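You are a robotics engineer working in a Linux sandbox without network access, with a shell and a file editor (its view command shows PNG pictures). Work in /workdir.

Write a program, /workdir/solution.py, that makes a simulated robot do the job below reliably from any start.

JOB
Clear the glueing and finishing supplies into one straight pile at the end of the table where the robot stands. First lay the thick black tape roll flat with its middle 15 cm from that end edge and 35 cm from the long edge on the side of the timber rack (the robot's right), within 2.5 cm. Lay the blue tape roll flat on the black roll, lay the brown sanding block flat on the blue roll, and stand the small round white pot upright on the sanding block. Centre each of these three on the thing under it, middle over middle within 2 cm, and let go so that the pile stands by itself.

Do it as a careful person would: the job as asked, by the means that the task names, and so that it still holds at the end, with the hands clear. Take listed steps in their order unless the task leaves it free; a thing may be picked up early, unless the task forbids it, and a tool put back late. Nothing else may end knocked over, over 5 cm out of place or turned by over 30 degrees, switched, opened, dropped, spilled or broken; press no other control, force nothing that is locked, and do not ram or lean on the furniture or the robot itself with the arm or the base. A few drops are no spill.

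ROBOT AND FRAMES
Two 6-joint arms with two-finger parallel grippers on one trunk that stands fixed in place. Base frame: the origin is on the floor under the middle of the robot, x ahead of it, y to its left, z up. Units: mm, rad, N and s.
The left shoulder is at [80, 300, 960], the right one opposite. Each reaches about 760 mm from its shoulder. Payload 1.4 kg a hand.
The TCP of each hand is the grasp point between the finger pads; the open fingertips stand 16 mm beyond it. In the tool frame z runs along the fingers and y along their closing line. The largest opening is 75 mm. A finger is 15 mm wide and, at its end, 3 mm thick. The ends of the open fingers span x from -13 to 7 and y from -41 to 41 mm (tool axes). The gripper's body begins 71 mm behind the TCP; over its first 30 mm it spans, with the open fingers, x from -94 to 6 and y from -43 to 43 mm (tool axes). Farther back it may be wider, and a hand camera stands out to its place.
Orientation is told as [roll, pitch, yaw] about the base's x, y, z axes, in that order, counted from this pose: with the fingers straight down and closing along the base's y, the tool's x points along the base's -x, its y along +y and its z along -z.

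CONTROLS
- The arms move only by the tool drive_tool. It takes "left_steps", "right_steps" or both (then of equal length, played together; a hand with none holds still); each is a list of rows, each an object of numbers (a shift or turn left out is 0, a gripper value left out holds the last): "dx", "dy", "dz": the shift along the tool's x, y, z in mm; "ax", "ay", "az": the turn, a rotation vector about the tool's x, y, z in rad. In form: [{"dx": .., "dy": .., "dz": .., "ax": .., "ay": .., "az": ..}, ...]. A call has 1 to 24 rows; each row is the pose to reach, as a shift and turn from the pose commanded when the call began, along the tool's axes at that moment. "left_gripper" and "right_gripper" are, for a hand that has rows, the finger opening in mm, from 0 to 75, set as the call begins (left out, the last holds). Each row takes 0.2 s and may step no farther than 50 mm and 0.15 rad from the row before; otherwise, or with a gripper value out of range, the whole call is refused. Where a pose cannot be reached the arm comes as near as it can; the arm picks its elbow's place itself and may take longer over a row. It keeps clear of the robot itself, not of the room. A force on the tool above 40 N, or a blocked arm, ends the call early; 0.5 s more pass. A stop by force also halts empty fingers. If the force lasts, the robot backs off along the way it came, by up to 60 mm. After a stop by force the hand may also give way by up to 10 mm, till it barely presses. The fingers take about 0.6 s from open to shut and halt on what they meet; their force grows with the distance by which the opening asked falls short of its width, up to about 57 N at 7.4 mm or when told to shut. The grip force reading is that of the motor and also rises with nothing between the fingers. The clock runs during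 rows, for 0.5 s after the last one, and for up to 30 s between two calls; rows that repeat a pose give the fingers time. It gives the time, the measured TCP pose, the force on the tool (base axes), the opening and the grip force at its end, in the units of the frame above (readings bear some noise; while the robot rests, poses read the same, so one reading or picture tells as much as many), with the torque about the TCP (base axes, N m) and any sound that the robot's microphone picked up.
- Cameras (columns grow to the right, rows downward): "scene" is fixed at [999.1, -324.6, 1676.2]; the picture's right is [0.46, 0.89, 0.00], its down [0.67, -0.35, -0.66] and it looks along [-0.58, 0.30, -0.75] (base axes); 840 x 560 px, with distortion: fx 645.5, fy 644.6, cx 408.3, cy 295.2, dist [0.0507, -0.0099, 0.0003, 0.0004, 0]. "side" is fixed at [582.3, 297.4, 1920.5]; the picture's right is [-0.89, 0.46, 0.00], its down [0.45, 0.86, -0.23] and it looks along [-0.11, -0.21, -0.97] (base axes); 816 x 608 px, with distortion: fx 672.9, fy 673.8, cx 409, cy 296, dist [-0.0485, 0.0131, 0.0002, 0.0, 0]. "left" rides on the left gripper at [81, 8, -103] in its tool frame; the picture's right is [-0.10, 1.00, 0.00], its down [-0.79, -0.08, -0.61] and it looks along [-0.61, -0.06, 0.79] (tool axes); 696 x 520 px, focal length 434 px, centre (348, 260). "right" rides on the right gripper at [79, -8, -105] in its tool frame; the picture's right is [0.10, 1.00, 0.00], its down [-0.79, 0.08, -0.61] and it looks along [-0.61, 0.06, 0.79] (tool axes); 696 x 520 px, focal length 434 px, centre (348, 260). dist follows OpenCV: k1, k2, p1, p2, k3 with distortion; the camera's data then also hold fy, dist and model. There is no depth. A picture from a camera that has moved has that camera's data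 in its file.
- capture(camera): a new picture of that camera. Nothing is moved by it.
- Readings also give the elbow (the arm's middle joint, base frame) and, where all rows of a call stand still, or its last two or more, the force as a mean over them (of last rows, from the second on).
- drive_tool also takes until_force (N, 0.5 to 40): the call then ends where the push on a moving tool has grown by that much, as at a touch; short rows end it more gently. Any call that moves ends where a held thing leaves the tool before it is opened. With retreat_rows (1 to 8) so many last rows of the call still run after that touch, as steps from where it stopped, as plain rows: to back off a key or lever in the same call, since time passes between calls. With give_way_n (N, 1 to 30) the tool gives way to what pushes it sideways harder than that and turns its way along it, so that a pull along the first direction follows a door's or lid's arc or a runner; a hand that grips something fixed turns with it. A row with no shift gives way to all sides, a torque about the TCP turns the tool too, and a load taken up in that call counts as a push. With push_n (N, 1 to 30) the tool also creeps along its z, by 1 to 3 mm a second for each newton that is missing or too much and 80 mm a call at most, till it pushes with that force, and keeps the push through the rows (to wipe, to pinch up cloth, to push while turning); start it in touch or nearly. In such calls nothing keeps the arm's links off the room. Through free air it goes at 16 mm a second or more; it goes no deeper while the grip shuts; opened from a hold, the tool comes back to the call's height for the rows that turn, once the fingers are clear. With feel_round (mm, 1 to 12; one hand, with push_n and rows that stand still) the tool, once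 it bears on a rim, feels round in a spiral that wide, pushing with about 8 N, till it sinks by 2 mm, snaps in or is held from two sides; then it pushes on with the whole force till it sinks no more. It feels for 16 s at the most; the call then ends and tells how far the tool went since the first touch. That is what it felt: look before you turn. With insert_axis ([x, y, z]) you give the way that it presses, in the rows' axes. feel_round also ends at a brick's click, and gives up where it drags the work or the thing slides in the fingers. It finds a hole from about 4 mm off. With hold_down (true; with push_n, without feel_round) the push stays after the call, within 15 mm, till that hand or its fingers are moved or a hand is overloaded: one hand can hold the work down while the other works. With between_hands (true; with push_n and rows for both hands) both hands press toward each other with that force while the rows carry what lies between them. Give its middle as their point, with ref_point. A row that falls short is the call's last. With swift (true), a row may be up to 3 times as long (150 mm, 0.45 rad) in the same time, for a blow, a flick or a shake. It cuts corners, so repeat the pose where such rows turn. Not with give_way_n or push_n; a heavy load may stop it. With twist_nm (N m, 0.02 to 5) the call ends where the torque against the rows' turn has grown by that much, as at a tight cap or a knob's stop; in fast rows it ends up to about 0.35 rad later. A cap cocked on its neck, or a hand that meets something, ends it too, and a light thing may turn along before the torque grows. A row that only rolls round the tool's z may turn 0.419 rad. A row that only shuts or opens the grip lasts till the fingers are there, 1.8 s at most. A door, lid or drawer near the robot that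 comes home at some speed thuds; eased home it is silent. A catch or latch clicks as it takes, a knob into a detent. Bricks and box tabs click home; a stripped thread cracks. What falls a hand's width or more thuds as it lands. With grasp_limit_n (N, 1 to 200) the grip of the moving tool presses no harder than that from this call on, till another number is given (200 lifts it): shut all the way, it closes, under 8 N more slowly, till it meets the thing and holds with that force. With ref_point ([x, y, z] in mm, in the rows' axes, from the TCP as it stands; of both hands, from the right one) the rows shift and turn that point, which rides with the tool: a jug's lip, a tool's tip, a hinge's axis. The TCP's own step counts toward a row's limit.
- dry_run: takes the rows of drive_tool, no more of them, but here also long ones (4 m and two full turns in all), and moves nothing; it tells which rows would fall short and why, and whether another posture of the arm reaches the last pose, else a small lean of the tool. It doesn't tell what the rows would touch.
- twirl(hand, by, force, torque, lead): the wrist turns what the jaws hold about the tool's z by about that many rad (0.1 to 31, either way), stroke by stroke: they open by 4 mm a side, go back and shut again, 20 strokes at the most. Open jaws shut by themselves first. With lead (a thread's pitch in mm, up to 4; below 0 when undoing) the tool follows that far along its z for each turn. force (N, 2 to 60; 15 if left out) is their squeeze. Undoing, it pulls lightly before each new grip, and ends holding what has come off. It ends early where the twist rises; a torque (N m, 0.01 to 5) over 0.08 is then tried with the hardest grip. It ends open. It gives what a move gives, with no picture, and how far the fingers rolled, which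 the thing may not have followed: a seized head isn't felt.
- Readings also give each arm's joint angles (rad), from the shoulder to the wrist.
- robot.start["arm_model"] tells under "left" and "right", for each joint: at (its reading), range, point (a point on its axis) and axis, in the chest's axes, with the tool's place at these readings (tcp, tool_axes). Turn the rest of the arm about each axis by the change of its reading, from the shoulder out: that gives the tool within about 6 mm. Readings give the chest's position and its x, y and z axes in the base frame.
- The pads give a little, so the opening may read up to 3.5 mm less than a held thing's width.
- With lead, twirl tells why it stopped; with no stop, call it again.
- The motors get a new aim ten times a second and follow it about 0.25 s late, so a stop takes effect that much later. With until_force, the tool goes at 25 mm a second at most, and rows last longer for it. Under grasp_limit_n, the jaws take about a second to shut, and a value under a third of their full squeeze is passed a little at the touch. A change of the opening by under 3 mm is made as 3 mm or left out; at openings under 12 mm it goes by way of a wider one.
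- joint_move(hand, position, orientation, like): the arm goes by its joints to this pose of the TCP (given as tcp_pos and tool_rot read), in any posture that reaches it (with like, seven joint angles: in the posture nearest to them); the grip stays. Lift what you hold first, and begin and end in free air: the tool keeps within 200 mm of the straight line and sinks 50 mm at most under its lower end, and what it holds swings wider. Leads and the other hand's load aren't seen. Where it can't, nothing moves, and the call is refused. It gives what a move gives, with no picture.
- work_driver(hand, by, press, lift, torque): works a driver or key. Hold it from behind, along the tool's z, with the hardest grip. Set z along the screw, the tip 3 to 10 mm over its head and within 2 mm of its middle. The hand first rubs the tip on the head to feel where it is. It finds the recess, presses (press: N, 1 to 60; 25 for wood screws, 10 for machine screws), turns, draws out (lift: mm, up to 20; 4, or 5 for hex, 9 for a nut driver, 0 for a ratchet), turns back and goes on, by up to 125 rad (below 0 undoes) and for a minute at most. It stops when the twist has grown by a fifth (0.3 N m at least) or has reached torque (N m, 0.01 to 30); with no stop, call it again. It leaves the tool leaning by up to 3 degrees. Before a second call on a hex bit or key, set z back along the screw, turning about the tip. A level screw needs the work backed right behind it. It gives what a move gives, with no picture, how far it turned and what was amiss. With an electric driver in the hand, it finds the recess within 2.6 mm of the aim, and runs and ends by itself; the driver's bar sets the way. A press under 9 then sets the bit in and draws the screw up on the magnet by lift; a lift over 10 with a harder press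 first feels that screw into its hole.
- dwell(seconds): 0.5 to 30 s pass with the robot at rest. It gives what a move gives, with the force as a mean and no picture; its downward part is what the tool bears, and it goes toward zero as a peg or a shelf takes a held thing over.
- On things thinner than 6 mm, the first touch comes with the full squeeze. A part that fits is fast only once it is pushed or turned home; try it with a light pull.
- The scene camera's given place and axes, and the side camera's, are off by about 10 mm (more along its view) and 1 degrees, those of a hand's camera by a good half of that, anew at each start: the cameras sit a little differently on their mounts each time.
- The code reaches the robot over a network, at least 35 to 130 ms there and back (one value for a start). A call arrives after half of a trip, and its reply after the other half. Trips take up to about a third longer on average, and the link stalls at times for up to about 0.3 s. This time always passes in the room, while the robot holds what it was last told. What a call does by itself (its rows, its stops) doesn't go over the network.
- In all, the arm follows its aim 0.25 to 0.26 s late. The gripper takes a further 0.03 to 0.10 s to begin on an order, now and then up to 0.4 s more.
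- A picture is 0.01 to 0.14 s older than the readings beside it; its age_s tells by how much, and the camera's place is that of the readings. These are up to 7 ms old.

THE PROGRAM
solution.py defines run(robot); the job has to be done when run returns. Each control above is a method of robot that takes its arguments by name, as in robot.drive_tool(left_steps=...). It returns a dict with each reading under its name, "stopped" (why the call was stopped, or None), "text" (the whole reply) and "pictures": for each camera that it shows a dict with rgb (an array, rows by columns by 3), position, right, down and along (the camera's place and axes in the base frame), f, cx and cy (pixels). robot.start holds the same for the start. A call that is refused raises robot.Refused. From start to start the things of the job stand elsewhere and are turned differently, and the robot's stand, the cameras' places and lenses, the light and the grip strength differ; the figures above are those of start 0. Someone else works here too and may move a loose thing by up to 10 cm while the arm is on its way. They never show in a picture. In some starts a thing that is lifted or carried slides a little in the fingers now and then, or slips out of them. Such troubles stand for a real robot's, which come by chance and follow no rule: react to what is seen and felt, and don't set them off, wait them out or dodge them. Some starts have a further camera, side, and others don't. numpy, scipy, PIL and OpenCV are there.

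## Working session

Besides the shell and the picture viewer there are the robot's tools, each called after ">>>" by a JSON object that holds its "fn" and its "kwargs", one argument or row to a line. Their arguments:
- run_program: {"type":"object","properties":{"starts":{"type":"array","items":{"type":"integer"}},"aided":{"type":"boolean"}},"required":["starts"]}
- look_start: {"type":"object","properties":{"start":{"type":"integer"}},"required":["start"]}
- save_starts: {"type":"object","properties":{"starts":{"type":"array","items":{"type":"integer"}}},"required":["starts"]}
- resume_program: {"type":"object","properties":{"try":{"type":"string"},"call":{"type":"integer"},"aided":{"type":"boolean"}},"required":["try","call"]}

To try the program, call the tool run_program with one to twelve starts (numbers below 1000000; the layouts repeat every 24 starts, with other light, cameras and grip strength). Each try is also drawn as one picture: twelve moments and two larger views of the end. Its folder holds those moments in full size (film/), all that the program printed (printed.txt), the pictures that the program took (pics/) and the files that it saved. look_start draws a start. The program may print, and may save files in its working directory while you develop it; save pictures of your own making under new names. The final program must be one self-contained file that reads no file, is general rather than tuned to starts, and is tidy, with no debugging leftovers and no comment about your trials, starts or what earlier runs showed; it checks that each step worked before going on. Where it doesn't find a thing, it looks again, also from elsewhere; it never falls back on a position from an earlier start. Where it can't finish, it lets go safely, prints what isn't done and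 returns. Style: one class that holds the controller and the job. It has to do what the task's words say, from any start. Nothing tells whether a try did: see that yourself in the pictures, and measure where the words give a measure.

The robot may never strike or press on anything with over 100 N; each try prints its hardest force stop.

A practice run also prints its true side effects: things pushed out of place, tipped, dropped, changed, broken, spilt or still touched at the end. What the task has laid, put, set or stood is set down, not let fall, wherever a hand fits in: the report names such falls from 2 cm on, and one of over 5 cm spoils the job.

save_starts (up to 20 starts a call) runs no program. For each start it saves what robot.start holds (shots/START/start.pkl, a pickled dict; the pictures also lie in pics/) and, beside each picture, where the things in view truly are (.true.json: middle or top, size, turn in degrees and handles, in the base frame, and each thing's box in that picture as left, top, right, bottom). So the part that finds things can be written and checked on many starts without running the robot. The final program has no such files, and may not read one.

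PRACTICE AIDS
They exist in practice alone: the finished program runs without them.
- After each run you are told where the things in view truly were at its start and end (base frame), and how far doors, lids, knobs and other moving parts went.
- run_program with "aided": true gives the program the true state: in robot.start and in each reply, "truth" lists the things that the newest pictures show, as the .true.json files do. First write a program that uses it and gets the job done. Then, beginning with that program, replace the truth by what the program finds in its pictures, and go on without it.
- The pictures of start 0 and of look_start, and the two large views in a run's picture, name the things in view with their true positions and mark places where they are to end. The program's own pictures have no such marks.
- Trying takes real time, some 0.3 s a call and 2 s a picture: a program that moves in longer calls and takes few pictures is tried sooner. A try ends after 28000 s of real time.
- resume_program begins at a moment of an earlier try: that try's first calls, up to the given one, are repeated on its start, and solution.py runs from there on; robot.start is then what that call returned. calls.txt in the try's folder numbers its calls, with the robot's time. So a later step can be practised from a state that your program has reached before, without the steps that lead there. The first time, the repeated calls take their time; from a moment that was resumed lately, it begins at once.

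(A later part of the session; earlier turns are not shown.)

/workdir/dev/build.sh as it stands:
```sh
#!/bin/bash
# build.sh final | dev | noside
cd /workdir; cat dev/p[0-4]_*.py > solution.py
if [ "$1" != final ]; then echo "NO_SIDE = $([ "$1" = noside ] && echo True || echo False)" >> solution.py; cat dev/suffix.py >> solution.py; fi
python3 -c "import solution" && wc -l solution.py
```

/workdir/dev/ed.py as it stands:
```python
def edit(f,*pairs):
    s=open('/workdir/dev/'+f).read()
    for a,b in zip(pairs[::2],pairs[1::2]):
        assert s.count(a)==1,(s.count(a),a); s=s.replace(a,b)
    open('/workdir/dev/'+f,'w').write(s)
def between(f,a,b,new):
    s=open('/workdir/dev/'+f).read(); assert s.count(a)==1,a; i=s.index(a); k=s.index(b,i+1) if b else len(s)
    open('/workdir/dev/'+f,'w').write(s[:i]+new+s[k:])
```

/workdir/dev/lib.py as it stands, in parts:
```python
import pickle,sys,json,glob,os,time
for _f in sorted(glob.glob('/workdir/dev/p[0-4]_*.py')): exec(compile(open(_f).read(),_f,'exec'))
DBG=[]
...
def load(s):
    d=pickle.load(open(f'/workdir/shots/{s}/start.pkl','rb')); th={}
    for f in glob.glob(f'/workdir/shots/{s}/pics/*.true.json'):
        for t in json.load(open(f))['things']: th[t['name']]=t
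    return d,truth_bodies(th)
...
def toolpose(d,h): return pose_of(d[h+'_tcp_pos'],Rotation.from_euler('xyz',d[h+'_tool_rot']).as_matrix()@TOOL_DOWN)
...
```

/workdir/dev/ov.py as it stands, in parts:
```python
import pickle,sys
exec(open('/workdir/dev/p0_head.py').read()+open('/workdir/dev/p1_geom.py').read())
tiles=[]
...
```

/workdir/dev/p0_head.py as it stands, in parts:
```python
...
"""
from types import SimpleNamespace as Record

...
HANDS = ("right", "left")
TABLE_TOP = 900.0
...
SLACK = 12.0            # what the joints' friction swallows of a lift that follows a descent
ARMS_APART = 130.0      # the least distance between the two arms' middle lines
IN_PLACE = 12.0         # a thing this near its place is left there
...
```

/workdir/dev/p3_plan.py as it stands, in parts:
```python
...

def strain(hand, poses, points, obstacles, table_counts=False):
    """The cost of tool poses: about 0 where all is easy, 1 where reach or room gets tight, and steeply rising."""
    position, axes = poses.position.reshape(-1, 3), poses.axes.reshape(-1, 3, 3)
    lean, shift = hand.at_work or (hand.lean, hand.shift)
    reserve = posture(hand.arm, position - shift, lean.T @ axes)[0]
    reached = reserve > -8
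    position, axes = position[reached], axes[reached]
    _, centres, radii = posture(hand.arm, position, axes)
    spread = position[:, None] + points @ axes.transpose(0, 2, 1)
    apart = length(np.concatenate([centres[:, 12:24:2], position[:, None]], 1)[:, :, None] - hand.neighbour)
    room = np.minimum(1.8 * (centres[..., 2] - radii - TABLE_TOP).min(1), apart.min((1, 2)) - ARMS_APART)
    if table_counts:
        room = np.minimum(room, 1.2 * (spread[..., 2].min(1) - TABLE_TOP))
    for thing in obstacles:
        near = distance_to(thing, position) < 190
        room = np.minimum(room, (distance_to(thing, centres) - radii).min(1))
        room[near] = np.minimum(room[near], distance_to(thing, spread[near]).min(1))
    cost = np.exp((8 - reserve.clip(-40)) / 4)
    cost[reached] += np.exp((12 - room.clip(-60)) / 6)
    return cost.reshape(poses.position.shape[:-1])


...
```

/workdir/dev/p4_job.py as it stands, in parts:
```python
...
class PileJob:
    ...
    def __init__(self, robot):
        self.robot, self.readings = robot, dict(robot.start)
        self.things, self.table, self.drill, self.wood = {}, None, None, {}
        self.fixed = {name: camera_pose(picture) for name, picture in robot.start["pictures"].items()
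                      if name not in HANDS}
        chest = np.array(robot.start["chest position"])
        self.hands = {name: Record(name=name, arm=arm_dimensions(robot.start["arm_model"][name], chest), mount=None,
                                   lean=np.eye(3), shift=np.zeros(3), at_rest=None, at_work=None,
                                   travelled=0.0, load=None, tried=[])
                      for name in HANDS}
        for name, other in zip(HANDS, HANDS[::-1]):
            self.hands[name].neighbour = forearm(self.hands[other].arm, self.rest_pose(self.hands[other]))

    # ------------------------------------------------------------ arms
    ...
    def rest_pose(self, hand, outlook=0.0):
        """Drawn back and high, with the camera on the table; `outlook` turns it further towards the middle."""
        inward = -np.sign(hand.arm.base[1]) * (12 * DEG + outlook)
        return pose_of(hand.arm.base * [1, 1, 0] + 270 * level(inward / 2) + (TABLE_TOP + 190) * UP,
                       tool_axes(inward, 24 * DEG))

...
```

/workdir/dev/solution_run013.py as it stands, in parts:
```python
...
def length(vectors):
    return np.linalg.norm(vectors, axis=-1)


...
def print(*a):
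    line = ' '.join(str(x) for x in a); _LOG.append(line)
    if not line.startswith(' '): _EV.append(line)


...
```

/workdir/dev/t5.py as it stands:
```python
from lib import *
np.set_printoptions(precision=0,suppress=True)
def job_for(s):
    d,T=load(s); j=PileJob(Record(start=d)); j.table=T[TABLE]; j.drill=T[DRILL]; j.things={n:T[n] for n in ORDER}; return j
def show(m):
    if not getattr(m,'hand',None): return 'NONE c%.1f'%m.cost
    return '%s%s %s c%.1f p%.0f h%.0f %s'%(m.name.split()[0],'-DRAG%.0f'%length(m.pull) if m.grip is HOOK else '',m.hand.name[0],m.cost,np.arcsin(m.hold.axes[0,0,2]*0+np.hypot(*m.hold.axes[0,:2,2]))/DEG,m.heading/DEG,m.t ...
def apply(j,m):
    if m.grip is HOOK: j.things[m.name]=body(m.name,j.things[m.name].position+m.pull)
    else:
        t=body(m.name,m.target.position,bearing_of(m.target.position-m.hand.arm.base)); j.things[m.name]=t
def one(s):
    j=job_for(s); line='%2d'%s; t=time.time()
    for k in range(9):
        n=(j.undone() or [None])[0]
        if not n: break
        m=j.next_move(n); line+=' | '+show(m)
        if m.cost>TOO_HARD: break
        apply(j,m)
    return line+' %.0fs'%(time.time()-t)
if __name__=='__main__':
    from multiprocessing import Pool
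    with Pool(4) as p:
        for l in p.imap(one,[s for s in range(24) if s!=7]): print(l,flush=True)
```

```bash
cd /workdir/dev && cat > /tmp/e.py <<'E'
import sys; sys.path.insert(0,'/workdir/dev')
from ed import *
edit('p3_plan.py','''    apart = length(np.concatenate([centres[:, 12:24:2], position[:, None]], 1)[:, :, None] - hand.neighbour)
    room = np.minimum(1.8 * (centres[..., 2] - radii - TABLE_TOP).min(1), apart.min((1, 2)) - ARMS_APART)
''','''    apart = length(middle_line(hand.arm, position, axes)[:, :, None] - hand.neighbour).min((1, 2))
    room = np.minimum(1.8 * (centres[..., 2] - radii - TABLE_TOP).min(1), (apart - HANDS_APART) / 2)
''','''def strain(hand''','''def middle_line(arm, position, axes):
    """Points along a hand, from its fingers to its wrist."""
    return position[..., None, :] + np.linspace(0, 1, 4)[:, None] * (axes @ arm.wrist)[..., None, :]


def strain(hand''')
edit('p0_head.py','''ARMS_APART = 130.0      # the least distance between the two arms' middle lines''','''HANDS_APART = 135.0     # the least distance between the two hands' middle lines''')
edit('p4_job.py','''        for name, other in zip(HANDS, HANDS[::-1]):
            self.hands[name].neighbour = forearm(self.hands[other].arm, self.rest_pose(self.hands[other]))
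''','''        for hand, other in permutations(self.hands.values()):
            hand.neighbour = middle_line(other.arm, **vars(self.rest_pose(other)))
''')
edit('p0_head.py','from types import','from itertools import permutations\nfrom types import')
E
python3 /tmp/e.py; cat > t21.py <<'E'
from lib import *
res=[]
for d in sorted(glob.glob('/workdir/runs/0*/dump.pkl')):
    D=pickle.load(open(d,'rb'))
    if not isinstance(D,dict) or not D.get('dumps') or 'log' not in D: continue
    hands=D['dumps'][0]['state']['hands']
    out=[]
    for n,a,rep in D['log']:
        B=[middle_line(hands[h].arm,**vars(toolpose(rep,h))) for h in HANDS]
        out.append((round(length(B[0][:,None]-B[1]).min()),n))
    res.append((min(out),d[-20:-9]))
for r in sorted(res)[:10]: print(r)
print(hands['left'].arm.wrist)
E
python3 t21.py
```

```text
((110, 329), '013_start60')
((124, 110), '013_start54')
((179, 118), '007_start12')
((194, 257), '/006_start8')
((196, 145), '/008_start6')
((208, 120), '008_start21')
((212, 71), '013_start58')
((226, 79), '007_start10')
((232, 129), '008_start17')
((239, 130), '012_start15')
[-4.39610218e+01  9.42207032e-03 -1.66253735e+02]
```

```bash
cd /workdir/dev && export OMP_NUM_THREADS=1 && sed -i 's/Pool(4)/Pool(2)/' t5.py && time python3 t5.py | cut -c1-260
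```

```text
 0 | black r c0.2 p42 h32 [550. -10.] | blue l c0.6 p46 h8 [550. -10.] | sanding l c0.3 p44 h0 [550. -10.] | white r c0.3 p47 h-8 [550. -10.] 1s
 1 | black r c0.3 p49 h32 [550. -10.] | blue l c0.2 p44 h-16 [550. -10.] | sanding l c2.6 p49 h0 [550. -10.] | white r c0.3 p47 h0 [550. -10.] 8s
 2 | black r c0.5 p52 h32 [550. -10.] | blue l c0.2 p42 h0 [550. -10.] | sanding l c0.4 p44 h0 [550. -10.] | white r c0.3 p47 h0 [550. -10.] 1s
 3 | black r c0.2 p39 h16 [550. -10.] | blue l c0.2 p42 h-16 [550. -10.] | sanding l c0.3 p44 h0 [550. -10.] | white r c0.3 p47 h-8 [550. -10.] 1s
 4 | black r c0.3 p46 h40 [550. -10.] | blue l c0.3 p39 h8 [550. -10.] | sanding l c0.6 p44 h0 [550. -10.] | white r c0.3 p47 h0 [550. -10.] 1s
 5 | black r c0.5 p52 h0 [550. -10.] | blue l c0.5 p42 h-32 [550. -10.] | sanding l c0.3 p44 h0 [550. -10.] | white r c0.3 p47 h8 [550. -10.] 1s
 6 | black r c0.2 p42 h8 [550.  40.] | blue l c0.2 p42 h-16 [550.  40.] | sanding l c1.9 p46 h0 [550.  40.] | white l c0.2 p44 h-40 [550.  40.] 1s
 8 | black r c0.3 p46 h24 [550. -60.] | sanding l c1.7 p36 h0 [470.  75.] | blue l c0.4 p46 h-32 [550. -60.] | sanding l c0.4 p46 h-29 [550. -60.] | white r c0.2 p42 h-8 [550. -60.] 9s
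 9 | black r c0.5 p52 h24 [600. -10.] | blue l c0.6 p49 h-16 [600. -10.] | sanding l c1.0 p49 h0 [600. -10.] | white r c0.5 p54 h0 [600. -10.] 1s
10 | black r c0.2 p39 h-8 [550. -60.] | sanding l c1.7 p36 h0 [470.  75.] | blue l c0.3 p46 h-16 [550. -60.] | sanding l c0.4 p46 h-29 [550. -60.] | white r c0.2 p42 h-8 [550. -60.] 10s
11 | black r c0.2 p42 h24 [550. -10.] | blue l c0.6 p42 h-32 [550. -10.] | sanding l c0.3 p44 h0 [550. -10.] | white r c0.3 p47 h-8 [550. -10.] 1s
12 | black r c0.2 p42 h0 [550. -60.] | blue l c1.0 p44 h-32 [550. -60.] | sanding r c0.5 p42 h0 [550. -60.] | white r c0.2 p42 h-8 [550. -60.] 1s
13 | black r c0.3 p46 h0 [600. -10.] | blue l c0.7 p49 h0 [600. -10.] | sanding l c0.7 p49 h0 [600. -10.] | white r c0.5 p54 h-8 [600. -10.] 0s
14 | black r c0.2 p39 h-8 [550. -60.] | blue l c0.3 p46 h-16 [550. -60.] | sanding r c0.5 p44 h0 [550. -60.] | white r c0.2 p42 h0 [550. -60.] 1s
15 | black r c0.3 p39 h-8 [ 550. -110.] | blue l c1.6 p49 h8 [ 550. -110.] | sanding r c0.6 p42 h0 [ 550. -110.] | white r c0.2 p39 h-16 [ 550. -110.] 1s
16 | black r c0.3 p44 h16 [550. -60.] | sanding l c2.2 p46 h0 [470.  75.] | blue l c0.3 p46 h-24 [550. -60.] | sanding l c0.4 p46 h-29 [550. -60.] | white r c0.2 p42 h-8 [550. -60.] 9s
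17 | black r c0.2 p39 h-8 [ 550. -110.] | sanding l c2.2 p36 h0 [470.  25.] | blue l c0.8 p49 h-16 [ 550. -110.] | sanding l c1.1 p49 h-34 [ 550. -110.] | white r c0.2 p39 h-8 [ 550. -110.] 14s
18 | black r c0.1 p36 h16 [550. -10.] | blue l c1.6 p39 h-40 [550. -10.] | sanding l c0.3 p44 h0 [550. -10.] | white r c0.3 p47 h-8 [550. -10.] 0s
19 | black r c0.2 p39 h24 [550. -10.] | blue l c0.5 p44 h0 [550. -10.] | sanding l c1.2 p49 h0 [550. -10.] | white r c0.3 p47 h-8 [550. -10.] 1s
20 | black r c0.2 p39 h24 [550. -60.] | blue l c0.5 p46 h0 [550. -60.] | sanding l c0.5 p46 h0 [550. -60.] | white r c0.2 p42 h-8 [550. -60.] 1s
21 | black r c0.1 p36 h24 [ 550. -110.] | sanding l c3.2 p46 h0 [470.  25.] | blue l c0.8 p49 h-32 [ 550. -110.] | sanding l c1.1 p49 h-34 [ 550. -110.] | white r c0.2 p39 h-16 [ 550. -110.] 10s
22 | black r c0.2 p46 h24 [550. -60.] | sanding l c1.7 p36 h0 [470.  75.] | blue l c0.4 p46 h-16 [550. -60.] | sanding l c0.4 p46 h-29 [550. -60.] | white r c0.2 p42 h-8 [550. -60.] 9s
23 | black l c0.2 p39 h-40 [600.  90.] | blue l c0.7 p49 h-32 [600.  90.] | sanding l c0.2 p44 h0 [600.  90.] | white r c1.6 p37 h0 [ 520. -135.] | white l c0.3 p49 h-32 [600.  90.] 9s
real	0m46.812s
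user	1m21.367s
sys	0m6.799s
```

```bash
cd /workdir/dev && export OMP_NUM_THREADS=1 && time python3 t14.py 70000 > /tmp/t14.txt; sort -rn /tmp/t14.txt | head -8 | cut -c1-300
```

```text
999.0 19 sanding seed 71902 [534. 107.]->[630.  88.] | sanding l c23.2 p42 h7 [550. -10.] 8s
999.0 15 sanding seed 71502 [510.   9.]->[589.  -3.] | sanding r c23.6 p46 h6 [ 550. -110.] 9s
999.0  4 sanding seed 70402 [479. 238.]->[567. 231.] | sanding l c84.6 p24 h-9 [515. 170.] 8s
999.0  2 sanding seed 70202 [473. 222.]->[558. 246.] | sanding l c70.2 p56 h-4 [550. -10.] 7s
8.7 21 blue seed 72101 [658.  50.]->[740.  46.] | sanding l c8.7 p46 h0 [470.  70.] | blue-DRAG80 l c6.4 p63 h-8 [ 550. -110.] | sanding l c2.1 p36 h-29 [470.  25.] | blue l c0.9 p49 h-32 [ 550. -110.] | sanding l c1.1 p49 h-34 [ 550. -110.] | white r c0.2 p39 h-16 [ 550. -110.] 33s
5.6  6 sanding seed 70602 [530. 145.]->[625. 153.] | sanding l c5.6 p36 h-1 [550.  40.] | white l c0.2 p44 h-40 [550.  40.] 8s
5.1 13 blue seed 71301 [683. 180.]->[746. 226.] | blue-DRAG60 l c5.1 p54 h24 [600. -10.] | blue l c1.7 p49 h0 [600. -10.] | sanding l c0.7 p49 h0 [600. -10.] | white r c0.5 p54 h-8 [600. -10.] 15s
5.0 15 blue seed 71501 [638.  46.]->[702.  -4.] | blue-DRAG60 l c5.0 p54 h-32 [ 550. -110.] | blue l c1.3 p49 h0 [ 550. -110.] | sanding r c0.6 p42 h0 [ 550. -110.] | white r c0.2 p39 h-16 [ 550. -110.] 6s
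real	2m49.573s
user	5m2.946s
sys	0m23.038s
```

```bash
cd /workdir/dev && ./build.sh noside
```

```text
1520 solution.py
```

>>> {"fn": "run_program", "kwargs": {
  "starts": [13,59,60,61,62,63,64,65,66,67,68,69],
  "aided": true
}}

```text
start 13: the program ran to its end; ended at 184 s after 157 calls; force stops 0; side effects: none; picture: runs/015_start13/film.png
truly, at the start (base frame, mm): duct tape middle [671.0, -221.0, 924.0], turned -72.0 degrees; near table end top [590.0, 90.0, 900.0], turned -90.0 degrees; masking tape middle [683.0, 180.0, 912.0], turned 163.0 degrees; sanding block middle [543.0, 217.0, 915.0], turned 0.0 degrees; glue pot middle [519.0, -282.0, 923.0], turned -170.0 degrees; number 5 battery pack middle [589.0, 346.0, 925.0], turned 80.0 degrees; cordless screwdriver middle [586.0, 329.0, 1039.0], turned 80.0 degrees; cordless screwdriver direction switch middle [583.0, 339.0, 1065.0], slid to 5.0 (shut -5.0, open 5.0); cordless screwdriver clutch ring middle [599.0, 400.0, 1098.0], turned to 270.0 degrees (shut 0.0, open 270.0); cordless screwdriver gear switch middle [588.0, 338.0, 1130.0], slid to 0.0 (shut 0.0, open 11.0); cordless screwdriver chuck middle [605.0, 437.0, 1098.0], turned to 0.0 degrees (shut 0.0, open 360.0)
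truly, at the end (base frame, mm): duct tape middle [597.0, -10.0, 924.0], turned -51.0 degrees; near table end top [590.0, 90.0, 900.0], turned -90.0 degrees; masking tape middle [600.0, -12.0, 960.0], turned 124.0 degrees; sanding block middle [606.0, -13.0, 988.0], turned -34.0 degrees; glue pot middle [606.0, -14.0, 1026.0], turned -145.0 degrees; cordless screwdriver direction switch middle [583.0, 339.0, 1065.0], slid to 5.0 (shut -5.0, open 5.0); cordless screwdriver middle [586.0, 329.0, 1039.0], turned 80.0 degrees; cordless screwdriver gear switch middle [588.0, 338.0, 1130.0], slid to 0.0 (shut 0.0, open 11.0); cordless screwdriver clutch ring middle [599.0, 400.0, 1098.0], turned to 270.0 degrees (shut 0.0, open 270.0); number 5 battery pack middle [589.0, 346.0, 925.0], turned 80.0 degrees; cordless screwdriver chuck middle [605.0, 437.0, 1098.0], turned to 0.0 degrees (shut 0.0, open 360.0)
truly, parts that move: cordless screwdriver direction switch slides from -5 (shut) to 5 (open) mm: 5 at the start, 5 to 5 on the way, 5 at the end; cordless screwdriver clutch ring turns from 0 (shut) to 270 (open) degrees: 270 at the start, 270 to 270 on the way, 270 at the end; cordless screwdriver gear switch slides from 0 (shut) to 11 (open) mm: 0 at the start, 0 to 0 on the way, 0 at the end; cordless screwdriver chuck turns from 0 (shut) to 360 (open) degrees: 0 at the start, 0 to 0 on the way, 0 at the end; cordless screwdriver trigger slides from 0 (shut) to 8 (open) mm: -0 at the start, -0 to -0 on the way, -0 at the end
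OUTLOOK -20; black right c0.4; blue left c0.5; block left c0.6; pot right c0.8; The pile stands.

start 59: the program ran to its end; ended at 207 s after 166 calls; force stops 0; side effects: none; picture: runs/015_start59/film.png
truly, at the start (base frame, mm): duct tape middle [631.0, -116.0, 924.0], turned 52.0 degrees; near table end top [540.0, 90.0, 900.0], turned -90.0 degrees; masking tape middle [664.0, 180.0, 912.0], turned -108.0 degrees; sanding block middle [482.0, 153.0, 915.0], turned 0.0 degrees; glue pot middle [504.0, -269.0, 923.0], turned -135.0 degrees; number 5 battery pack middle [539.0, 346.0, 925.0], turned 80.0 degrees; cordless screwdriver middle [536.0, 329.0, 1039.0], turned 80.0 degrees; cordless screwdriver direction switch middle [533.0, 339.0, 1065.0], slid to 5.0 (shut -5.0, open 5.0); cordless screwdriver clutch ring middle [549.0, 400.0, 1098.0], turned to 270.0 degrees (shut 0.0, open 270.0); cordless screwdriver gear switch middle [538.0, 338.0, 1130.0], slid to 0.0 (shut 0.0, open 11.0); cordless screwdriver chuck middle [555.0, 437.0, 1098.0], turned to 0.0 degrees (shut 0.0, open 360.0)
truly, at the end (base frame, mm): duct tape middle [552.0, -12.0, 924.0], turned 57.0 degrees; near table end top [540.0, 90.0, 900.0], turned -90.0 degrees; masking tape middle [553.0, -14.0, 960.0], turned -118.0 degrees; sanding block middle [556.0, -18.0, 988.0], turned -25.0 degrees; glue pot middle [556.0, -17.0, 1026.0], turned -112.0 degrees; cordless screwdriver direction switch middle [533.0, 339.0, 1065.0], slid to 5.0 (shut -5.0, open 5.0); cordless screwdriver middle [536.0, 329.0, 1039.0], turned 80.0 degrees; cordless screwdriver gear switch middle [538.0, 338.0, 1130.0], slid to 0.0 (shut 0.0, open 11.0); cordless screwdriver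 trigger middle [541.0, 355.0, 1046.0], slid to -0.0 (shut 0.0, open 8.0); cordless screwdriver clutch ring middle [549.0, 400.0, 1098.0], turned to 270.0 degrees (shut 0.0, open 270.0); number 5 battery pack middle [539.0, 346.0, 925.0], turned 80.0 degrees; cordless screwdriver chuck middle [555.0, 437.0, 1098.0], turned to 0.0 degrees (shut 0.0, open 360.0)
truly, parts that move: cordless screwdriver direction switch slides from -5 (shut) to 5 (open) mm: 5 at the start, 5 to 5 on the way, 5 at the end; cordless screwdriver clutch ring turns from 0 (shut) to 270 (open) degrees: 270 at the start, 270 to 270 on the way, 270 at the end; cordless screwdriver gear switch slides from 0 (shut) to 11 (open) mm: 0 at the start, 0 to 0 on the way, 0 at the end; cordless screwdriver chuck turns from 0 (shut) to 360 (open) degrees: 0 at the start, 0 to 0 on the way, 0 at the end; cordless screwdriver trigger slides from 0 (shut) to 8 (open) mm: -0 at the start, -0 to -0 on the way, -0 at the end
black right c0.2; The black tape roll slipped out of the fingers.; PUT False; black left c0.4; blue left c0.4; block left c0.3; pot right c0.9; The pile stands.

start 60: the program ran to its end; ended at 177 s after 151 calls; force stops 0; side effects: none; picture: runs/015_start60/film.png
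truly, at the start (base frame, mm): duct tape middle [647.0, -140.0, 924.0], turned -19.0 degrees; near table end top [540.0, 40.0, 900.0], turned -90.0 degrees; masking tape middle [650.0, 133.0, 912.0], turned -172.0 degrees; sanding block middle [462.0, 88.0, 915.0], turned 0.0 degrees; glue pot middle [438.0, -259.0, 923.0], turned 179.0 degrees; number 5 battery pack middle [539.0, 296.0, 925.0], turned 80.0 degrees; cordless screwdriver middle [536.0, 279.0, 1039.0], turned 80.0 degrees; cordless screwdriver clutch ring middle [549.0, 350.0, 1098.0], turned to 270.0 degrees (shut 0.0, open 270.0); cordless screwdriver gear switch middle [538.0, 288.0, 1130.0], slid to 0.0 (shut 0.0, open 11.0); cordless screwdriver chuck middle [555.0, 387.0, 1098.0], turned to 0.0 degrees (shut 0.0, open 360.0)
truly, at the end (base frame, mm): duct tape middle [549.0, -57.0, 924.0], turned -17.0 degrees; near table end top [540.0, 40.0, 900.0], turned -90.0 degrees; masking tape middle [551.0, -61.0, 960.0], turned 164.0 degrees; sanding block middle [553.0, -60.0, 988.0], turned 22.0 degrees; glue pot middle [557.0, -58.0, 1026.0], turned -161.0 degrees; cordless screwdriver direction switch middle [533.0, 289.0, 1065.0], slid to 5.0 (shut -5.0, open 5.0); cordless screwdriver middle [536.0, 279.0, 1039.0], turned 80.0 degrees; cordless screwdriver gear switch middle [538.0, 288.0, 1130.0], slid to 0.0 (shut 0.0, open 11.0); cordless screwdriver trigger middle [541.0, 305.0, 1046.0], slid to -0.0 (shut 0.0, open 8.0); cordless screwdriver clutch ring middle [549.0, 350.0, 1098.0], turned to 270.0 degrees (shut 0.0, open 270.0); cordless screwdriver chuck middle [555.0, 387.0, 1098.0], turned to 0.0 degrees (shut 0.0, open 360.0); number 5 battery pack middle [539.0, 296.0, 925.0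], turned 80.0 degrees
truly, parts that move: cordless screwdriver clutch ring turns from 0 (shut) to 270 (open) degrees: 270 at the start, 270 to 270 on the way, 270 at the end; cordless screwdriver gear switch slides from 0 (shut) to 11 (open) mm: 0 at the start, 0 to 0 on the way, 0 at the end; cordless screwdriver chuck turns from 0 (shut) to 360 (open) degrees: 0 at the start, 0 to 0 on the way, 0 at the end; cordless screwdriver direction switch slides from -5 (shut) to 5 (open) mm: 5 at the start, 5 to 5 on the way, 5 at the end; cordless screwdriver trigger slides from 0 (shut) to 8 (open) mm: -0 at the start, -0 to -0 on the way, -0 at the end
black right c0.2; blue left c1.1; block right c0.4; pot right c0.2; The pile stands.

start 61: the program ran to its end; ended at 174 s after 149 calls; force stops 0; side effects: none; picture: runs/015_start61/film.png
truly, at the start (base frame, mm): duct tape middle [671.0, -221.0, 924.0], turned -72.0 degrees; near table end top [590.0, 90.0, 900.0], turned -90.0 degrees; masking tape middle [683.0, 180.0, 912.0], turned 163.0 degrees; sanding block middle [543.0, 217.0, 915.0], turned 0.0 degrees; glue pot middle [519.0, -282.0, 923.0], turned -170.0 degrees; number 5 battery pack middle [589.0, 346.0, 925.0], turned 80.0 degrees; cordless screwdriver middle [586.0, 329.0, 1039.0], turned 80.0 degrees; cordless screwdriver direction switch middle [583.0, 339.0, 1065.0], slid to 5.0 (shut -5.0, open 5.0); cordless screwdriver clutch ring middle [599.0, 400.0, 1098.0], turned to 270.0 degrees (shut 0.0, open 270.0); cordless screwdriver gear switch middle [588.0, 338.0, 1130.0], slid to 0.0 (shut 0.0, open 11.0); cordless screwdriver chuck middle [605.0, 437.0, 1098.0], turned to 0.0 degrees (shut 0.0, open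 360.0)
truly, at the end (base frame, mm): duct tape middle [595.0, -10.0, 924.0], turned -54.0 degrees; near table end top [590.0, 90.0, 900.0], turned -90.0 degrees; masking tape middle [596.0, -10.0, 960.0], turned 134.0 degrees; sanding block middle [599.0, -12.0, 988.0], turned -34.0 degrees; glue pot middle [605.0, -10.0, 1026.0], turned -161.0 degrees; cordless screwdriver direction switch middle [583.0, 339.0, 1065.0], slid to 5.0 (shut -5.0, open 5.0); cordless screwdriver middle [586.0, 329.0, 1039.0], turned 80.0 degrees; cordless screwdriver gear switch middle [588.0, 338.0, 1130.0], slid to 0.0 (shut 0.0, open 11.0); cordless screwdriver clutch ring middle [599.0, 400.0, 1098.0], turned to 270.0 degrees (shut 0.0, open 270.0); number 5 battery pack middle [589.0, 346.0, 925.0], turned 80.0 degrees; cordless screwdriver chuck middle [605.0, 437.0, 1098.0], turned to 0.0 degrees (shut 0.0, open 360.0)
truly, parts that move: cordless screwdriver direction switch slides from -5 (shut) to 5 (open) mm: 5 at the start, 5 to 5 on the way, 5 at the end; cordless screwdriver clutch ring turns from 0 (shut) to 270 (open) degrees: 270 at the start, 270 to 270 on the way, 270 at the end; cordless screwdriver gear switch slides from 0 (shut) to 11 (open) mm: 0 at the start, 0 to 0 on the way, 0 at the end; cordless screwdriver chuck turns from 0 (shut) to 360 (open) degrees: 0 at the start, 0 to 0 on the way, 0 at the end
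black right c0.4; blue left c0.5; block left c0.6; pot right c0.9; The pile stands.

start 62: the program ran to its end; ended at 173 s after 148 calls; force stops 0; side effects: none; picture: runs/015_start62/film.png
truly, at the start (base frame, mm): duct tape middle [650.0, -272.0, 924.0], turned 3.0 degrees; near table end top [540.0, 40.0, 900.0], turned -90.0 degrees; masking tape middle [650.0, 146.0, 912.0], turned -23.0 degrees; sanding block middle [502.0, 61.0, 915.0], turned 0.0 degrees; glue pot middle [456.0, -198.0, 923.0], turned -119.0 degrees; number 5 battery pack middle [539.0, 296.0, 925.0], turned 80.0 degrees; cordless screwdriver middle [536.0, 279.0, 1039.0], turned 80.0 degrees; cordless screwdriver trigger middle [541.0, 305.0, 1046.0], slid to -0.0 (shut 0.0, open 8.0); cordless screwdriver direction switch middle [533.0, 289.0, 1065.0], slid to 5.0 (shut -5.0, open 5.0); cordless screwdriver clutch ring middle [549.0, 350.0, 1098.0], turned to 270.0 degrees (shut 0.0, open 270.0); cordless screwdriver gear switch middle [538.0, 288.0, 1130.0], slid to 0.0 (shut 0.0, open 11.0); cordless screwdriver chuck middle [555.0, 387.0, 1098.0], turned to 0.0 degrees (shut 0.0, open 360.0)
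truly, at the end (base frame, mm): duct tape middle [554.0, -57.0, 924.0], turned 21.0 degrees; near table end top [540.0, 40.0, 900.0], turned -90.0 degrees; masking tape middle [557.0, -59.0, 960.0], turned -53.0 degrees; sanding block middle [559.0, -61.0, 988.0], turned 24.0 degrees; glue pot middle [561.0, -60.0, 1026.0], turned -119.0 degrees; cordless screwdriver direction switch middle [533.0, 289.0, 1065.0], slid to 5.0 (shut -5.0, open 5.0); cordless screwdriver middle [536.0, 279.0, 1039.0], turned 80.0 degrees; cordless screwdriver gear switch middle [538.0, 288.0, 1130.0], slid to 0.0 (shut 0.0, open 11.0); cordless screwdriver trigger middle [541.0, 305.0, 1046.0], slid to -0.0 (shut 0.0, open 8.0); cordless screwdriver clutch ring middle [549.0, 350.0, 1098.0], turned to 270.0 degrees (shut 0.0, open 270.0); cordless screwdriver chuck middle [555.0, 387.0, 1098.0], turned to 0.0 degrees (shut 0.0, open 360.0); number 5 battery pack middle [539.0, 296.0, 925.0], turned 80.0 degrees
truly, parts that move: cordless screwdriver trigger slides from 0 (shut) to 8 (open) mm: -0 at the start, -0 to -0 on the way, -0 at the end; cordless screwdriver direction switch slides from -5 (shut) to 5 (open) mm: 5 at the start, 5 to 5 on the way, 5 at the end; cordless screwdriver clutch ring turns from 0 (shut) to 270 (open) degrees: 270 at the start, 270 to 270 on the way, 270 at the end; cordless screwdriver gear switch slides from 0 (shut) to 11 (open) mm: 0 at the start, 0 to 0 on the way, 0 at the end; cordless screwdriver chuck turns from 0 (shut) to 360 (open) degrees: 0 at the start, 0 to 0 on the way, 0 at the end
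black right c0.2; blue left c0.3; block right c0.5; pot right c0.2; The pile stands.

start 63: the program ran to its end; ended at 174 s after 135 calls; force stops 0; side effects: none; picture: runs/015_start63/film.png
truly, at the start (base frame, mm): duct tape middle [631.0, -291.0, 924.0], turned -66.0 degrees; near table end top [540.0, -10.0, 900.0], turned -90.0 degrees; masking tape middle [638.0, 46.0, 912.0], turned 93.0 degrees; sanding block middle [510.0, 9.0, 915.0], turned 0.0 degrees; glue pot middle [481.0, -319.0, 923.0], turned 164.0 degrees; number 5 battery pack middle [539.0, 246.0, 925.0], turned 80.0 degrees; cordless screwdriver trigger middle [541.0, 255.0, 1046.0], slid to -0.0 (shut 0.0, open 8.0); cordless screwdriver middle [536.0, 229.0, 1039.0], turned 80.0 degrees; cordless screwdriver direction switch middle [533.0, 239.0, 1065.0], slid to 5.0 (shut -5.0, open 5.0); cordless screwdriver clutch ring middle [549.0, 300.0, 1098.0], turned to 270.0 degrees (shut 0.0, open 270.0); cordless screwdriver chuck middle [555.0, 337.0, 1098.0], turned to 0.0 degrees (shut 0.0, open 360.0); cordless screwdriver gear switch middle [538.0, 238.0, 1130.0], slid to 0.0 (shut 0.0, open 11.0)
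truly, at the end (base frame, mm): duct tape middle [551.0, -107.0, 924.0], turned -34.0 degrees; near table end top [540.0, -10.0, 900.0], turned -90.0 degrees; masking tape middle [553.0, -113.0, 960.0], turned 67.0 degrees; sanding block middle [557.0, -113.0, 988.0], turned 24.0 degrees; glue pot middle [559.0, -112.0, 1026.0], turned -179.0 degrees; cordless screwdriver direction switch middle [533.0, 239.0, 1065.0], slid to 5.0 (shut -5.0, open 5.0); cordless screwdriver middle [536.0, 229.0, 1039.0], turned 80.0 degrees; cordless screwdriver gear switch middle [538.0, 238.0, 1130.0], slid to 0.0 (shut 0.0, open 11.0); cordless screwdriver trigger middle [541.0, 255.0, 1046.0], slid to -0.0 (shut 0.0, open 8.0); cordless screwdriver clutch ring middle [549.0, 300.0, 1098.0], turned to 270.0 degrees (shut 0.0, open 270.0); cordless screwdriver chuck middle [555.0, 337.0, 1098.0], turned to 0.0 degrees (shut 0.0, open 360.0); number 5 battery pack middle [539.0, 246.0, 925.0], turned 80.0 degrees
truly, parts that move: cordless screwdriver trigger slides from 0 (shut) to 8 (open) mm: -0 at the start, -0 to -0 on the way, -0 at the end; cordless screwdriver direction switch slides from -5 (shut) to 5 (open) mm: 5 at the start, 5 to 5 on the way, 5 at the end; cordless screwdriver clutch ring turns from 0 (shut) to 270 (open) degrees: 270 at the start, 270 to 270 on the way, 270 at the end; cordless screwdriver chuck turns from 0 (shut) to 360 (open) degrees: 0 at the start, 0 to 0 on the way, 0 at the end; cordless screwdriver gear switch slides from 0 (shut) to 11 (open) mm: 0 at the start, 0 to 0 on the way, 0 at the end
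black right c0.3; blue left c1.5; block right c0.6; pot right c0.1; The pile stands.

start 64: the program ran to its end; ended at 190 s after 168 calls; force stops 0; side effects: none; picture: runs/015_start64/film.png
truly, at the start (base frame, mm): duct tape middle [656.0, -249.0, 924.0], turned -125.0 degrees; near table end top [540.0, 40.0, 900.0], turned -90.0 degrees; masking tape middle [665.0, 123.0, 912.0], turned -76.0 degrees; sanding block middle [515.0, 134.0, 915.0], turned 0.0 degrees; glue pot middle [486.0, -251.0, 923.0], turned 70.0 degrees; number 5 battery pack middle [539.0, 296.0, 925.0], turned 80.0 degrees; cordless screwdriver middle [536.0, 279.0, 1039.0], turned 80.0 degrees; cordless screwdriver trigger middle [541.0, 305.0, 1046.0], slid to -0.0 (shut 0.0, open 8.0); cordless screwdriver direction switch middle [533.0, 289.0, 1065.0], slid to 5.0 (shut -5.0, open 5.0); cordless screwdriver clutch ring middle [549.0, 350.0, 1098.0], turned to 270.0 degrees (shut 0.0, open 270.0); cordless screwdriver gear switch middle [538.0, 288.0, 1130.0], slid to 0.0 (shut 0.0, open 11.0); cordless screwdriver chuck middle [555.0, 387.0, 1098.0], turned to 0.0 degrees (shut 0.0, open 360.0)
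truly, at the end (base frame, mm): duct tape middle [557.0, -52.0, 924.0], turned -118.0 degrees; near table end top [540.0, 40.0, 900.0], turned -90.0 degrees; masking tape middle [557.0, -54.0, 960.0], turned -106.0 degrees; sanding block middle [560.0, -55.0, 988.0], turned -29.0 degrees; glue pot middle [562.0, -54.0, 1026.0], turned 93.0 degrees; cordless screwdriver direction switch middle [533.0, 289.0, 1065.0], slid to 5.0 (shut -5.0, open 5.0); cordless screwdriver middle [536.0, 279.0, 1039.0], turned 80.0 degrees; cordless screwdriver gear switch middle [538.0, 288.0, 1130.0], slid to 0.0 (shut 0.0, open 11.0); cordless screwdriver trigger middle [541.0, 305.0, 1046.0], slid to -0.0 (shut 0.0, open 8.0); cordless screwdriver clutch ring middle [549.0, 350.0, 1098.0], turned to 270.0 degrees (shut 0.0, open 270.0); cordless screwdriver chuck middle [555.0, 387.0, 1098.0], turned to 0.0 degrees (shut 0.0, open 360.0); number 5 battery pack middle [539.0, 296.0, 925.0], turned 80.0 degrees
truly, parts that move: cordless screwdriver trigger slides from 0 (shut) to 8 (open) mm: -0 at the start, -0 to -0 on the way, -0 at the end; cordless screwdriver direction switch slides from -5 (shut) to 5 (open) mm: 5 at the start, 5 to 5 on the way, 5 at the end; cordless screwdriver clutch ring turns from 0 (shut) to 270 (open) degrees: 270 at the start, 270 to 270 on the way, 270 at the end; cordless screwdriver gear switch slides from 0 (shut) to 11 (open) mm: 0 at the start, 0 to 0 on the way, 0 at the end; cordless screwdriver chuck turns from 0 (shut) to 360 (open) degrees: 0 at the start, 0 to 0 on the way, 0 at the end
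black right c0.3; blue left c1.8; block left c0.8; pot right c0.2; The pile stands.

start 65: the program ran to its end; ended at 216 s after 176 calls; force stops 0; side effects: none; picture: runs/015_start65/film.png
truly, at the start (base frame, mm): duct tape middle [647.0, -327.0, 924.0], turned -58.0 degrees; near table end top [540.0, -10.0, 900.0], turned -90.0 degrees; masking tape middle [657.0, 90.0, 912.0], turned 132.0 degrees; sanding block middle [470.0, 59.0, 915.0], turned 0.0 degrees; glue pot middle [486.0, -254.0, 923.0], turned 166.0 degrees; number 5 battery pack middle [539.0, 246.0, 925.0], turned 80.0 degrees; cordless screwdriver trigger middle [541.0, 255.0, 1046.0], slid to -0.0 (shut 0.0, open 8.0); cordless screwdriver middle [536.0, 229.0, 1039.0], turned 80.0 degrees; cordless screwdriver direction switch middle [533.0, 239.0, 1065.0], slid to 5.0 (shut -5.0, open 5.0); cordless screwdriver clutch ring middle [549.0, 300.0, 1098.0], turned to 270.0 degrees (shut 0.0, open 270.0); cordless screwdriver chuck middle [555.0, 337.0, 1098.0], turned to 0.0 degrees (shut 0.0, open 360.0); cordless screwdriver gear switch middle [538.0, 238.0, 1130.0], slid to 0.0 (shut 0.0, open 11.0)
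truly, at the end (base frame, mm): duct tape middle [554.0, -107.0, 924.0], turned -48.0 degrees; near table end top [540.0, -10.0, 900.0], turned -90.0 degrees; masking tape middle [556.0, -108.0, 960.0], turned 101.0 degrees; sanding block middle [559.0, -108.0, 988.0], turned 25.0 degrees; glue pot middle [566.0, -106.0, 1026.0], turned -162.0 degrees; cordless screwdriver direction switch middle [533.0, 239.0, 1065.0], slid to 5.0 (shut -5.0, open 5.0); cordless screwdriver gear switch middle [538.0, 238.0, 1130.0], slid to 0.0 (shut 0.0, open 11.0); cordless screwdriver middle [536.0, 229.0, 1039.0], turned 80.0 degrees; cordless screwdriver trigger middle [541.0, 255.0, 1046.0], slid to -0.0 (shut 0.0, open 8.0); cordless screwdriver clutch ring middle [549.0, 300.0, 1098.0], turned to 270.0 degrees (shut 0.0, open 270.0); cordless screwdriver chuck middle [555.0, 337.0, 1098.0], turned to 0.0 degrees (shut 0.0, open 360.0); number 5 battery pack middle [539.0, 246.0, 925.0], turned 80.0 degrees
truly, parts that move: cordless screwdriver trigger slides from 0 (shut) to 8 (open) mm: -0 at the start, -0 to -0 on the way, -0 at the end; cordless screwdriver direction switch slides from -5 (shut) to 5 (open) mm: 5 at the start, 5 to 5 on the way, 5 at the end; cordless screwdriver clutch ring turns from 0 (shut) to 270 (open) degrees: 270 at the start, 270 to 270 on the way, 270 at the end; cordless screwdriver chuck turns from 0 (shut) to 360 (open) degrees: 0 at the start, 0 to 0 on the way, 0 at the end; cordless screwdriver gear switch slides from 0 (shut) to 11 (open) mm: 0 at the start, 0 to 0 on the way, 0 at the end
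black right c0.1; block left c2.4; blue left c1.8; block right c0.4; pot right c0.2; The pile stands.

start 66: the program ran to its end; ended at 93 s after 79 calls; force stops 0; side effects: none; picture: runs/015_start66/film.png
truly, at the start (base frame, mm): duct tape middle [518.0, -127.0, 924.0], turned 54.0 degrees; near table end top [540.0, 90.0, 900.0], turned -90.0 degrees; masking tape middle [665.0, 185.0, 912.0], turned -76.0 degrees; sanding block middle [507.0, 177.0, 915.0], turned 0.0 degrees; glue pot middle [458.0, -287.0, 923.0], turned 76.0 degrees; number 5 battery pack middle [539.0, 346.0, 925.0], turned 80.0 degrees; cordless screwdriver middle [536.0, 329.0, 1039.0], turned 80.0 degrees; cordless screwdriver trigger middle [541.0, 355.0, 1046.0], slid to -0.0 (shut 0.0, open 8.0); cordless screwdriver direction switch middle [533.0, 339.0, 1065.0], slid to 5.0 (shut -5.0, open 5.0); cordless screwdriver clutch ring middle [549.0, 400.0, 1098.0], turned to 270.0 degrees (shut 0.0, open 270.0); cordless screwdriver gear switch middle [538.0, 338.0, 1130.0], slid to 0.0 (shut 0.0, open 11.0); cordless screwdriver chuck middle [555.0, 437.0, 1098.0], turned to 0.0 degrees (shut 0.0, open 360.0)
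truly, at the end (base frame, mm): duct tape middle [551.0, -6.0, 924.0], turned 61.0 degrees; near table end top [540.0, 90.0, 900.0], turned -90.0 degrees; masking tape middle [556.0, -9.0, 960.0], turned -101.0 degrees; sanding block middle [544.0, 245.0, 915.0], turned -4.0 degrees; glue pot middle [458.0, -287.0, 923.0], turned 76.0 degrees; cordless screwdriver direction switch middle [533.0, 339.0, 1065.0], slid to 5.0 (shut -5.0, open 5.0); cordless screwdriver middle [536.0, 329.0, 1039.0], turned 80.0 degrees; cordless screwdriver gear switch middle [538.0, 338.0, 1130.0], slid to 0.0 (shut 0.0, open 11.0); cordless screwdriver trigger middle [541.0, 355.0, 1046.0], slid to -0.0 (shut 0.0, open 8.0); cordless screwdriver clutch ring middle [549.0, 400.0, 1098.0], turned to 270.0 degrees (shut 0.0, open 270.0); number 5 battery pack middle [539.0, 346.0, 925.0], turned 80.0 degrees; cordless screwdriver chuck middle [555.0, 437.0, 1098.0], turned to 0.0 degrees (shut 0.0, open 360.0)
truly, parts that move: cordless screwdriver trigger slides from 0 (shut) to 8 (open) mm: -0 at the start, -0 to -0 on the way, -0 at the end; cordless screwdriver direction switch slides from -5 (shut) to 5 (open) mm: 5 at the start, 5 to 5 on the way, 5 at the end; cordless screwdriver clutch ring turns from 0 (shut) to 270 (open) degrees: 270 at the start, 270 to 270 on the way, 270 at the end; cordless screwdriver gear switch slides from 0 (shut) to 11 (open) mm: 0 at the start, 0 to 0 on the way, 0 at the end; cordless screwdriver chuck turns from 0 (shut) to 360 (open) degrees: 0 at the start, 0 to 0 on the way, 0 at the end
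black right c0.1; blue left c1.6; block left c15.8; Traceback (most recent call last):
  File "solution.py", line 1504, in build
    try: super().build()
         ~~~~~~~~~~~~~^^
  File "solution.py", line 1398, in build
    raise RuntimeError(f"no safe way to move the {self.undone()[0]}")
RuntimeError: no safe way to move the sanding block
; Cannot go on: no safe way to move the sanding block.; Not done: placing the sanding block, the white pot.

start 67: the program ran to its end; ended at 172 s after 146 calls; force stops 0; side effects: none; picture: runs/015_start67/film.png
truly, at the start (base frame, mm): duct tape middle [577.0, -39.0, 924.0], turned 179.0 degrees; near table end top [540.0, 90.0, 900.0], turned -90.0 degrees; masking tape middle [669.0, 129.0, 912.0], turned 80.0 degrees; sanding block middle [534.0, 107.0, 915.0], turned 0.0 degrees; glue pot middle [477.0, -290.0, 923.0], turned -73.0 degrees; number 5 battery pack middle [539.0, 346.0, 925.0], turned 80.0 degrees; cordless screwdriver middle [536.0, 329.0, 1039.0], turned 80.0 degrees; cordless screwdriver trigger middle [541.0, 355.0, 1046.0], slid to -0.0 (shut 0.0, open 8.0); cordless screwdriver direction switch middle [533.0, 339.0, 1065.0], slid to 5.0 (shut -5.0, open 5.0); cordless screwdriver clutch ring middle [549.0, 400.0, 1098.0], turned to 270.0 degrees (shut 0.0, open 270.0); cordless screwdriver gear switch middle [538.0, 338.0, 1130.0], slid to 0.0 (shut 0.0, open 11.0); cordless screwdriver chuck middle [555.0, 437.0, 1098.0], turned to 0.0 degrees (shut 0.0, open 360.0)
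truly, at the end (base frame, mm): duct tape middle [550.0, -11.0, 924.0], turned 174.0 degrees; near table end top [540.0, 90.0, 900.0], turned -90.0 degrees; masking tape middle [552.0, -14.0, 960.0], turned 58.0 degrees; sanding block middle [556.0, -18.0, 988.0], turned -30.0 degrees; glue pot middle [560.0, -15.0, 1026.0], turned -38.0 degrees; cordless screwdriver direction switch middle [533.0, 339.0, 1065.0], slid to 5.0 (shut -5.0, open 5.0); cordless screwdriver middle [536.0, 329.0, 1039.0], turned 80.0 degrees; cordless screwdriver gear switch middle [538.0, 338.0, 1130.0], slid to 0.0 (shut 0.0, open 11.0); cordless screwdriver trigger middle [541.0, 355.0, 1046.0], slid to -0.0 (shut 0.0, open 8.0); cordless screwdriver clutch ring middle [549.0, 400.0, 1098.0], turned to 270.0 degrees (shut 0.0, open 270.0); number 5 battery pack middle [539.0, 346.0, 925.0], turned 80.0 degrees; cordless screwdriver chuck middle [555.0, 437.0, 1098.0], turned to 0.0 degrees (shut 0.0, open 360.0)
truly, parts that move: cordless screwdriver trigger slides from 0 (shut) to 8 (open) mm: -0 at the start, -0 to -0 on the way, -0 at the end; cordless screwdriver direction switch slides from -5 (shut) to 5 (open) mm: 5 at the start, 5 to 5 on the way, 5 at the end; cordless screwdriver clutch ring turns from 0 (shut) to 270 (open) degrees: 270 at the start, 270 to 270 on the way, 270 at the end; cordless screwdriver gear switch slides from 0 (shut) to 11 (open) mm: 0 at the start, 0 to 0 on the way, 0 at the end; cordless screwdriver chuck turns from 0 (shut) to 360 (open) degrees: 0 at the start, 0 to 0 on the way, 0 at the end
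black right c0.1; blue left c0.5; block left c0.8; pot right c0.3; The pile stands.

start 68: the program ran to its end; ended at 167 s after 140 calls; force stops 0; side effects: none; picture: runs/015_start68/film.png
truly, at the start (base frame, mm): duct tape middle [613.0, -104.0, 924.0], turned 116.0 degrees; near table end top [540.0, 40.0, 900.0], turned -90.0 degrees; masking tape middle [625.0, 110.0, 912.0], turned -89.0 degrees; sanding block middle [484.0, 144.0, 915.0], turned 0.0 degrees; glue pot middle [508.0, -303.0, 923.0], turned -106.0 degrees; number 5 battery pack middle [539.0, 296.0, 925.0], turned 80.0 degrees; cordless screwdriver middle [536.0, 279.0, 1039.0], turned 80.0 degrees; cordless screwdriver trigger middle [541.0, 305.0, 1046.0], slid to -0.0 (shut 0.0, open 8.0); cordless screwdriver direction switch middle [533.0, 289.0, 1065.0], slid to 5.0 (shut -5.0, open 5.0); cordless screwdriver clutch ring middle [549.0, 350.0, 1098.0], turned to 270.0 degrees (shut 0.0, open 270.0); cordless screwdriver gear switch middle [538.0, 288.0, 1130.0], slid to 0.0 (shut 0.0, open 11.0); cordless screwdriver chuck middle [555.0, 387.0, 1098.0], turned to 0.0 degrees (shut 0.0, open 360.0)
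truly, at the end (base frame, mm): duct tape middle [555.0, -57.0, 924.0], turned 133.0 degrees; near table end top [540.0, 40.0, 900.0], turned -90.0 degrees; masking tape middle [555.0, -61.0, 960.0], turned -138.0 degrees; sanding block middle [558.0, -63.0, 988.0], turned -32.0 degrees; glue pot middle [563.0, -59.0, 1026.0], turned -79.0 degrees; cordless screwdriver direction switch middle [533.0, 289.0, 1065.0], slid to 5.0 (shut -5.0, open 5.0); cordless screwdriver middle [536.0, 279.0, 1039.0], turned 80.0 degrees; cordless screwdriver gear switch middle [538.0, 288.0, 1130.0], slid to 0.0 (shut 0.0, open 11.0); cordless screwdriver trigger middle [541.0, 305.0, 1046.0], slid to -0.0 (shut 0.0, open 8.0); cordless screwdriver clutch ring middle [549.0, 350.0, 1098.0], turned to 270.0 degrees (shut 0.0, open 270.0); cordless screwdriver chuck middle [555.0, 387.0, 1098.0], turned to 0.0 degrees (shut 0.0, open 360.0); number 5 battery pack middle [539.0, 296.0, 925.0], turned 80.0 degrees
truly, parts that move: cordless screwdriver trigger slides from 0 (shut) to 8 (open) mm: -0 at the start, -0 to -0 on the way, -0 at the end; cordless screwdriver direction switch slides from -5 (shut) to 5 (open) mm: 5 at the start, 5 to 5 on the way, 5 at the end; cordless screwdriver clutch ring turns from 0 (shut) to 270 (open) degrees: 270 at the start, 270 to 270 on the way, 270 at the end; cordless screwdriver gear switch slides from 0 (shut) to 11 (open) mm: 0 at the start, 0 to 0 on the way, 0 at the end; cordless screwdriver chuck turns from 0 (shut) to 360 (open) degrees: 0 at the start, 0 to 0 on the way, 0 at the end
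black right c0.2; blue left c0.6; block left c0.5; pot right c0.3; The pile stands.

start 69: the program ran to its end; ended at 178 s after 139 calls; force stops 0; side effects: none; picture: runs/015_start69/film.png
truly, at the start (base frame, mm): duct tape middle [586.0, -131.0, 924.0], turned 132.0 degrees; near table end top [540.0, -10.0, 900.0], turned -90.0 degrees; masking tape middle [658.0, 50.0, 912.0], turned -90.0 degrees; sanding block middle [534.0, 86.0, 915.0], turned 0.0 degrees; glue pot middle [487.0, -301.0, 923.0], turned -157.0 degrees; number 5 battery pack middle [539.0, 246.0, 925.0], turned 80.0 degrees; cordless screwdriver trigger middle [541.0, 255.0, 1046.0], slid to -0.0 (shut 0.0, open 8.0); cordless screwdriver middle [536.0, 229.0, 1039.0], turned 80.0 degrees; cordless screwdriver direction switch middle [533.0, 239.0, 1065.0], slid to 5.0 (shut -5.0, open 5.0); cordless screwdriver clutch ring middle [549.0, 300.0, 1098.0], turned to 270.0 degrees (shut 0.0, open 270.0); cordless screwdriver chuck middle [555.0, 337.0, 1098.0], turned to 0.0 degrees (shut 0.0, open 360.0); cordless screwdriver gear switch middle [538.0, 238.0, 1130.0], slid to 0.0 (shut 0.0, open 11.0)
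truly, at the end (base frame, mm): duct tape middle [555.0, -107.0, 924.0], turned 131.0 degrees; near table end top [540.0, -10.0, 900.0], turned -90.0 degrees; masking tape middle [552.0, -107.0, 960.0], turned -123.0 degrees; sanding block middle [554.0, -108.0, 988.0], turned -31.0 degrees; glue pot middle [556.0, -105.0, 1026.0], turned -136.0 degrees; cordless screwdriver direction switch middle [533.0, 239.0, 1065.0], slid to 5.0 (shut -5.0, open 5.0); cordless screwdriver gear switch middle [538.0, 238.0, 1130.0], slid to 0.0 (shut 0.0, open 11.0); cordless screwdriver middle [536.0, 229.0, 1039.0], turned 80.0 degrees; cordless screwdriver trigger middle [541.0, 255.0, 1046.0], slid to -0.0 (shut 0.0, open 8.0); cordless screwdriver clutch ring middle [549.0, 300.0, 1098.0], turned to 270.0 degrees (shut 0.0, open 270.0); cordless screwdriver chuck middle [555.0, 337.0, 1098.0], turned to 0.0 degrees (shut 0.0, open 360.0); number 5 battery pack middle [539.0, 246.0, 925.0], turned 80.0 degrees
truly, parts that move: cordless screwdriver trigger slides from 0 (shut) to 8 (open) mm: -0 at the start, -0 to -0 on the way, -0 at the end; cordless screwdriver direction switch slides from -5 (shut) to 5 (open) mm: 5 at the start, 5 to 5 on the way, 5 at the end; cordless screwdriver clutch ring turns from 0 (shut) to 270 (open) degrees: 270 at the start, 270 to 270 on the way, 270 at the end; cordless screwdriver chuck turns from 0 (shut) to 360 (open) degrees: 0 at the start, 0 to 0 on the way, 0 at the end; cordless screwdriver gear switch slides from 0 (shut) to 11 (open) mm: 0 at the start, 0 to 0 on the way, 0 at the end
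black right c0.1; blue left c3.7; block left c2.1; pot right c0.2; The pile stands.
```

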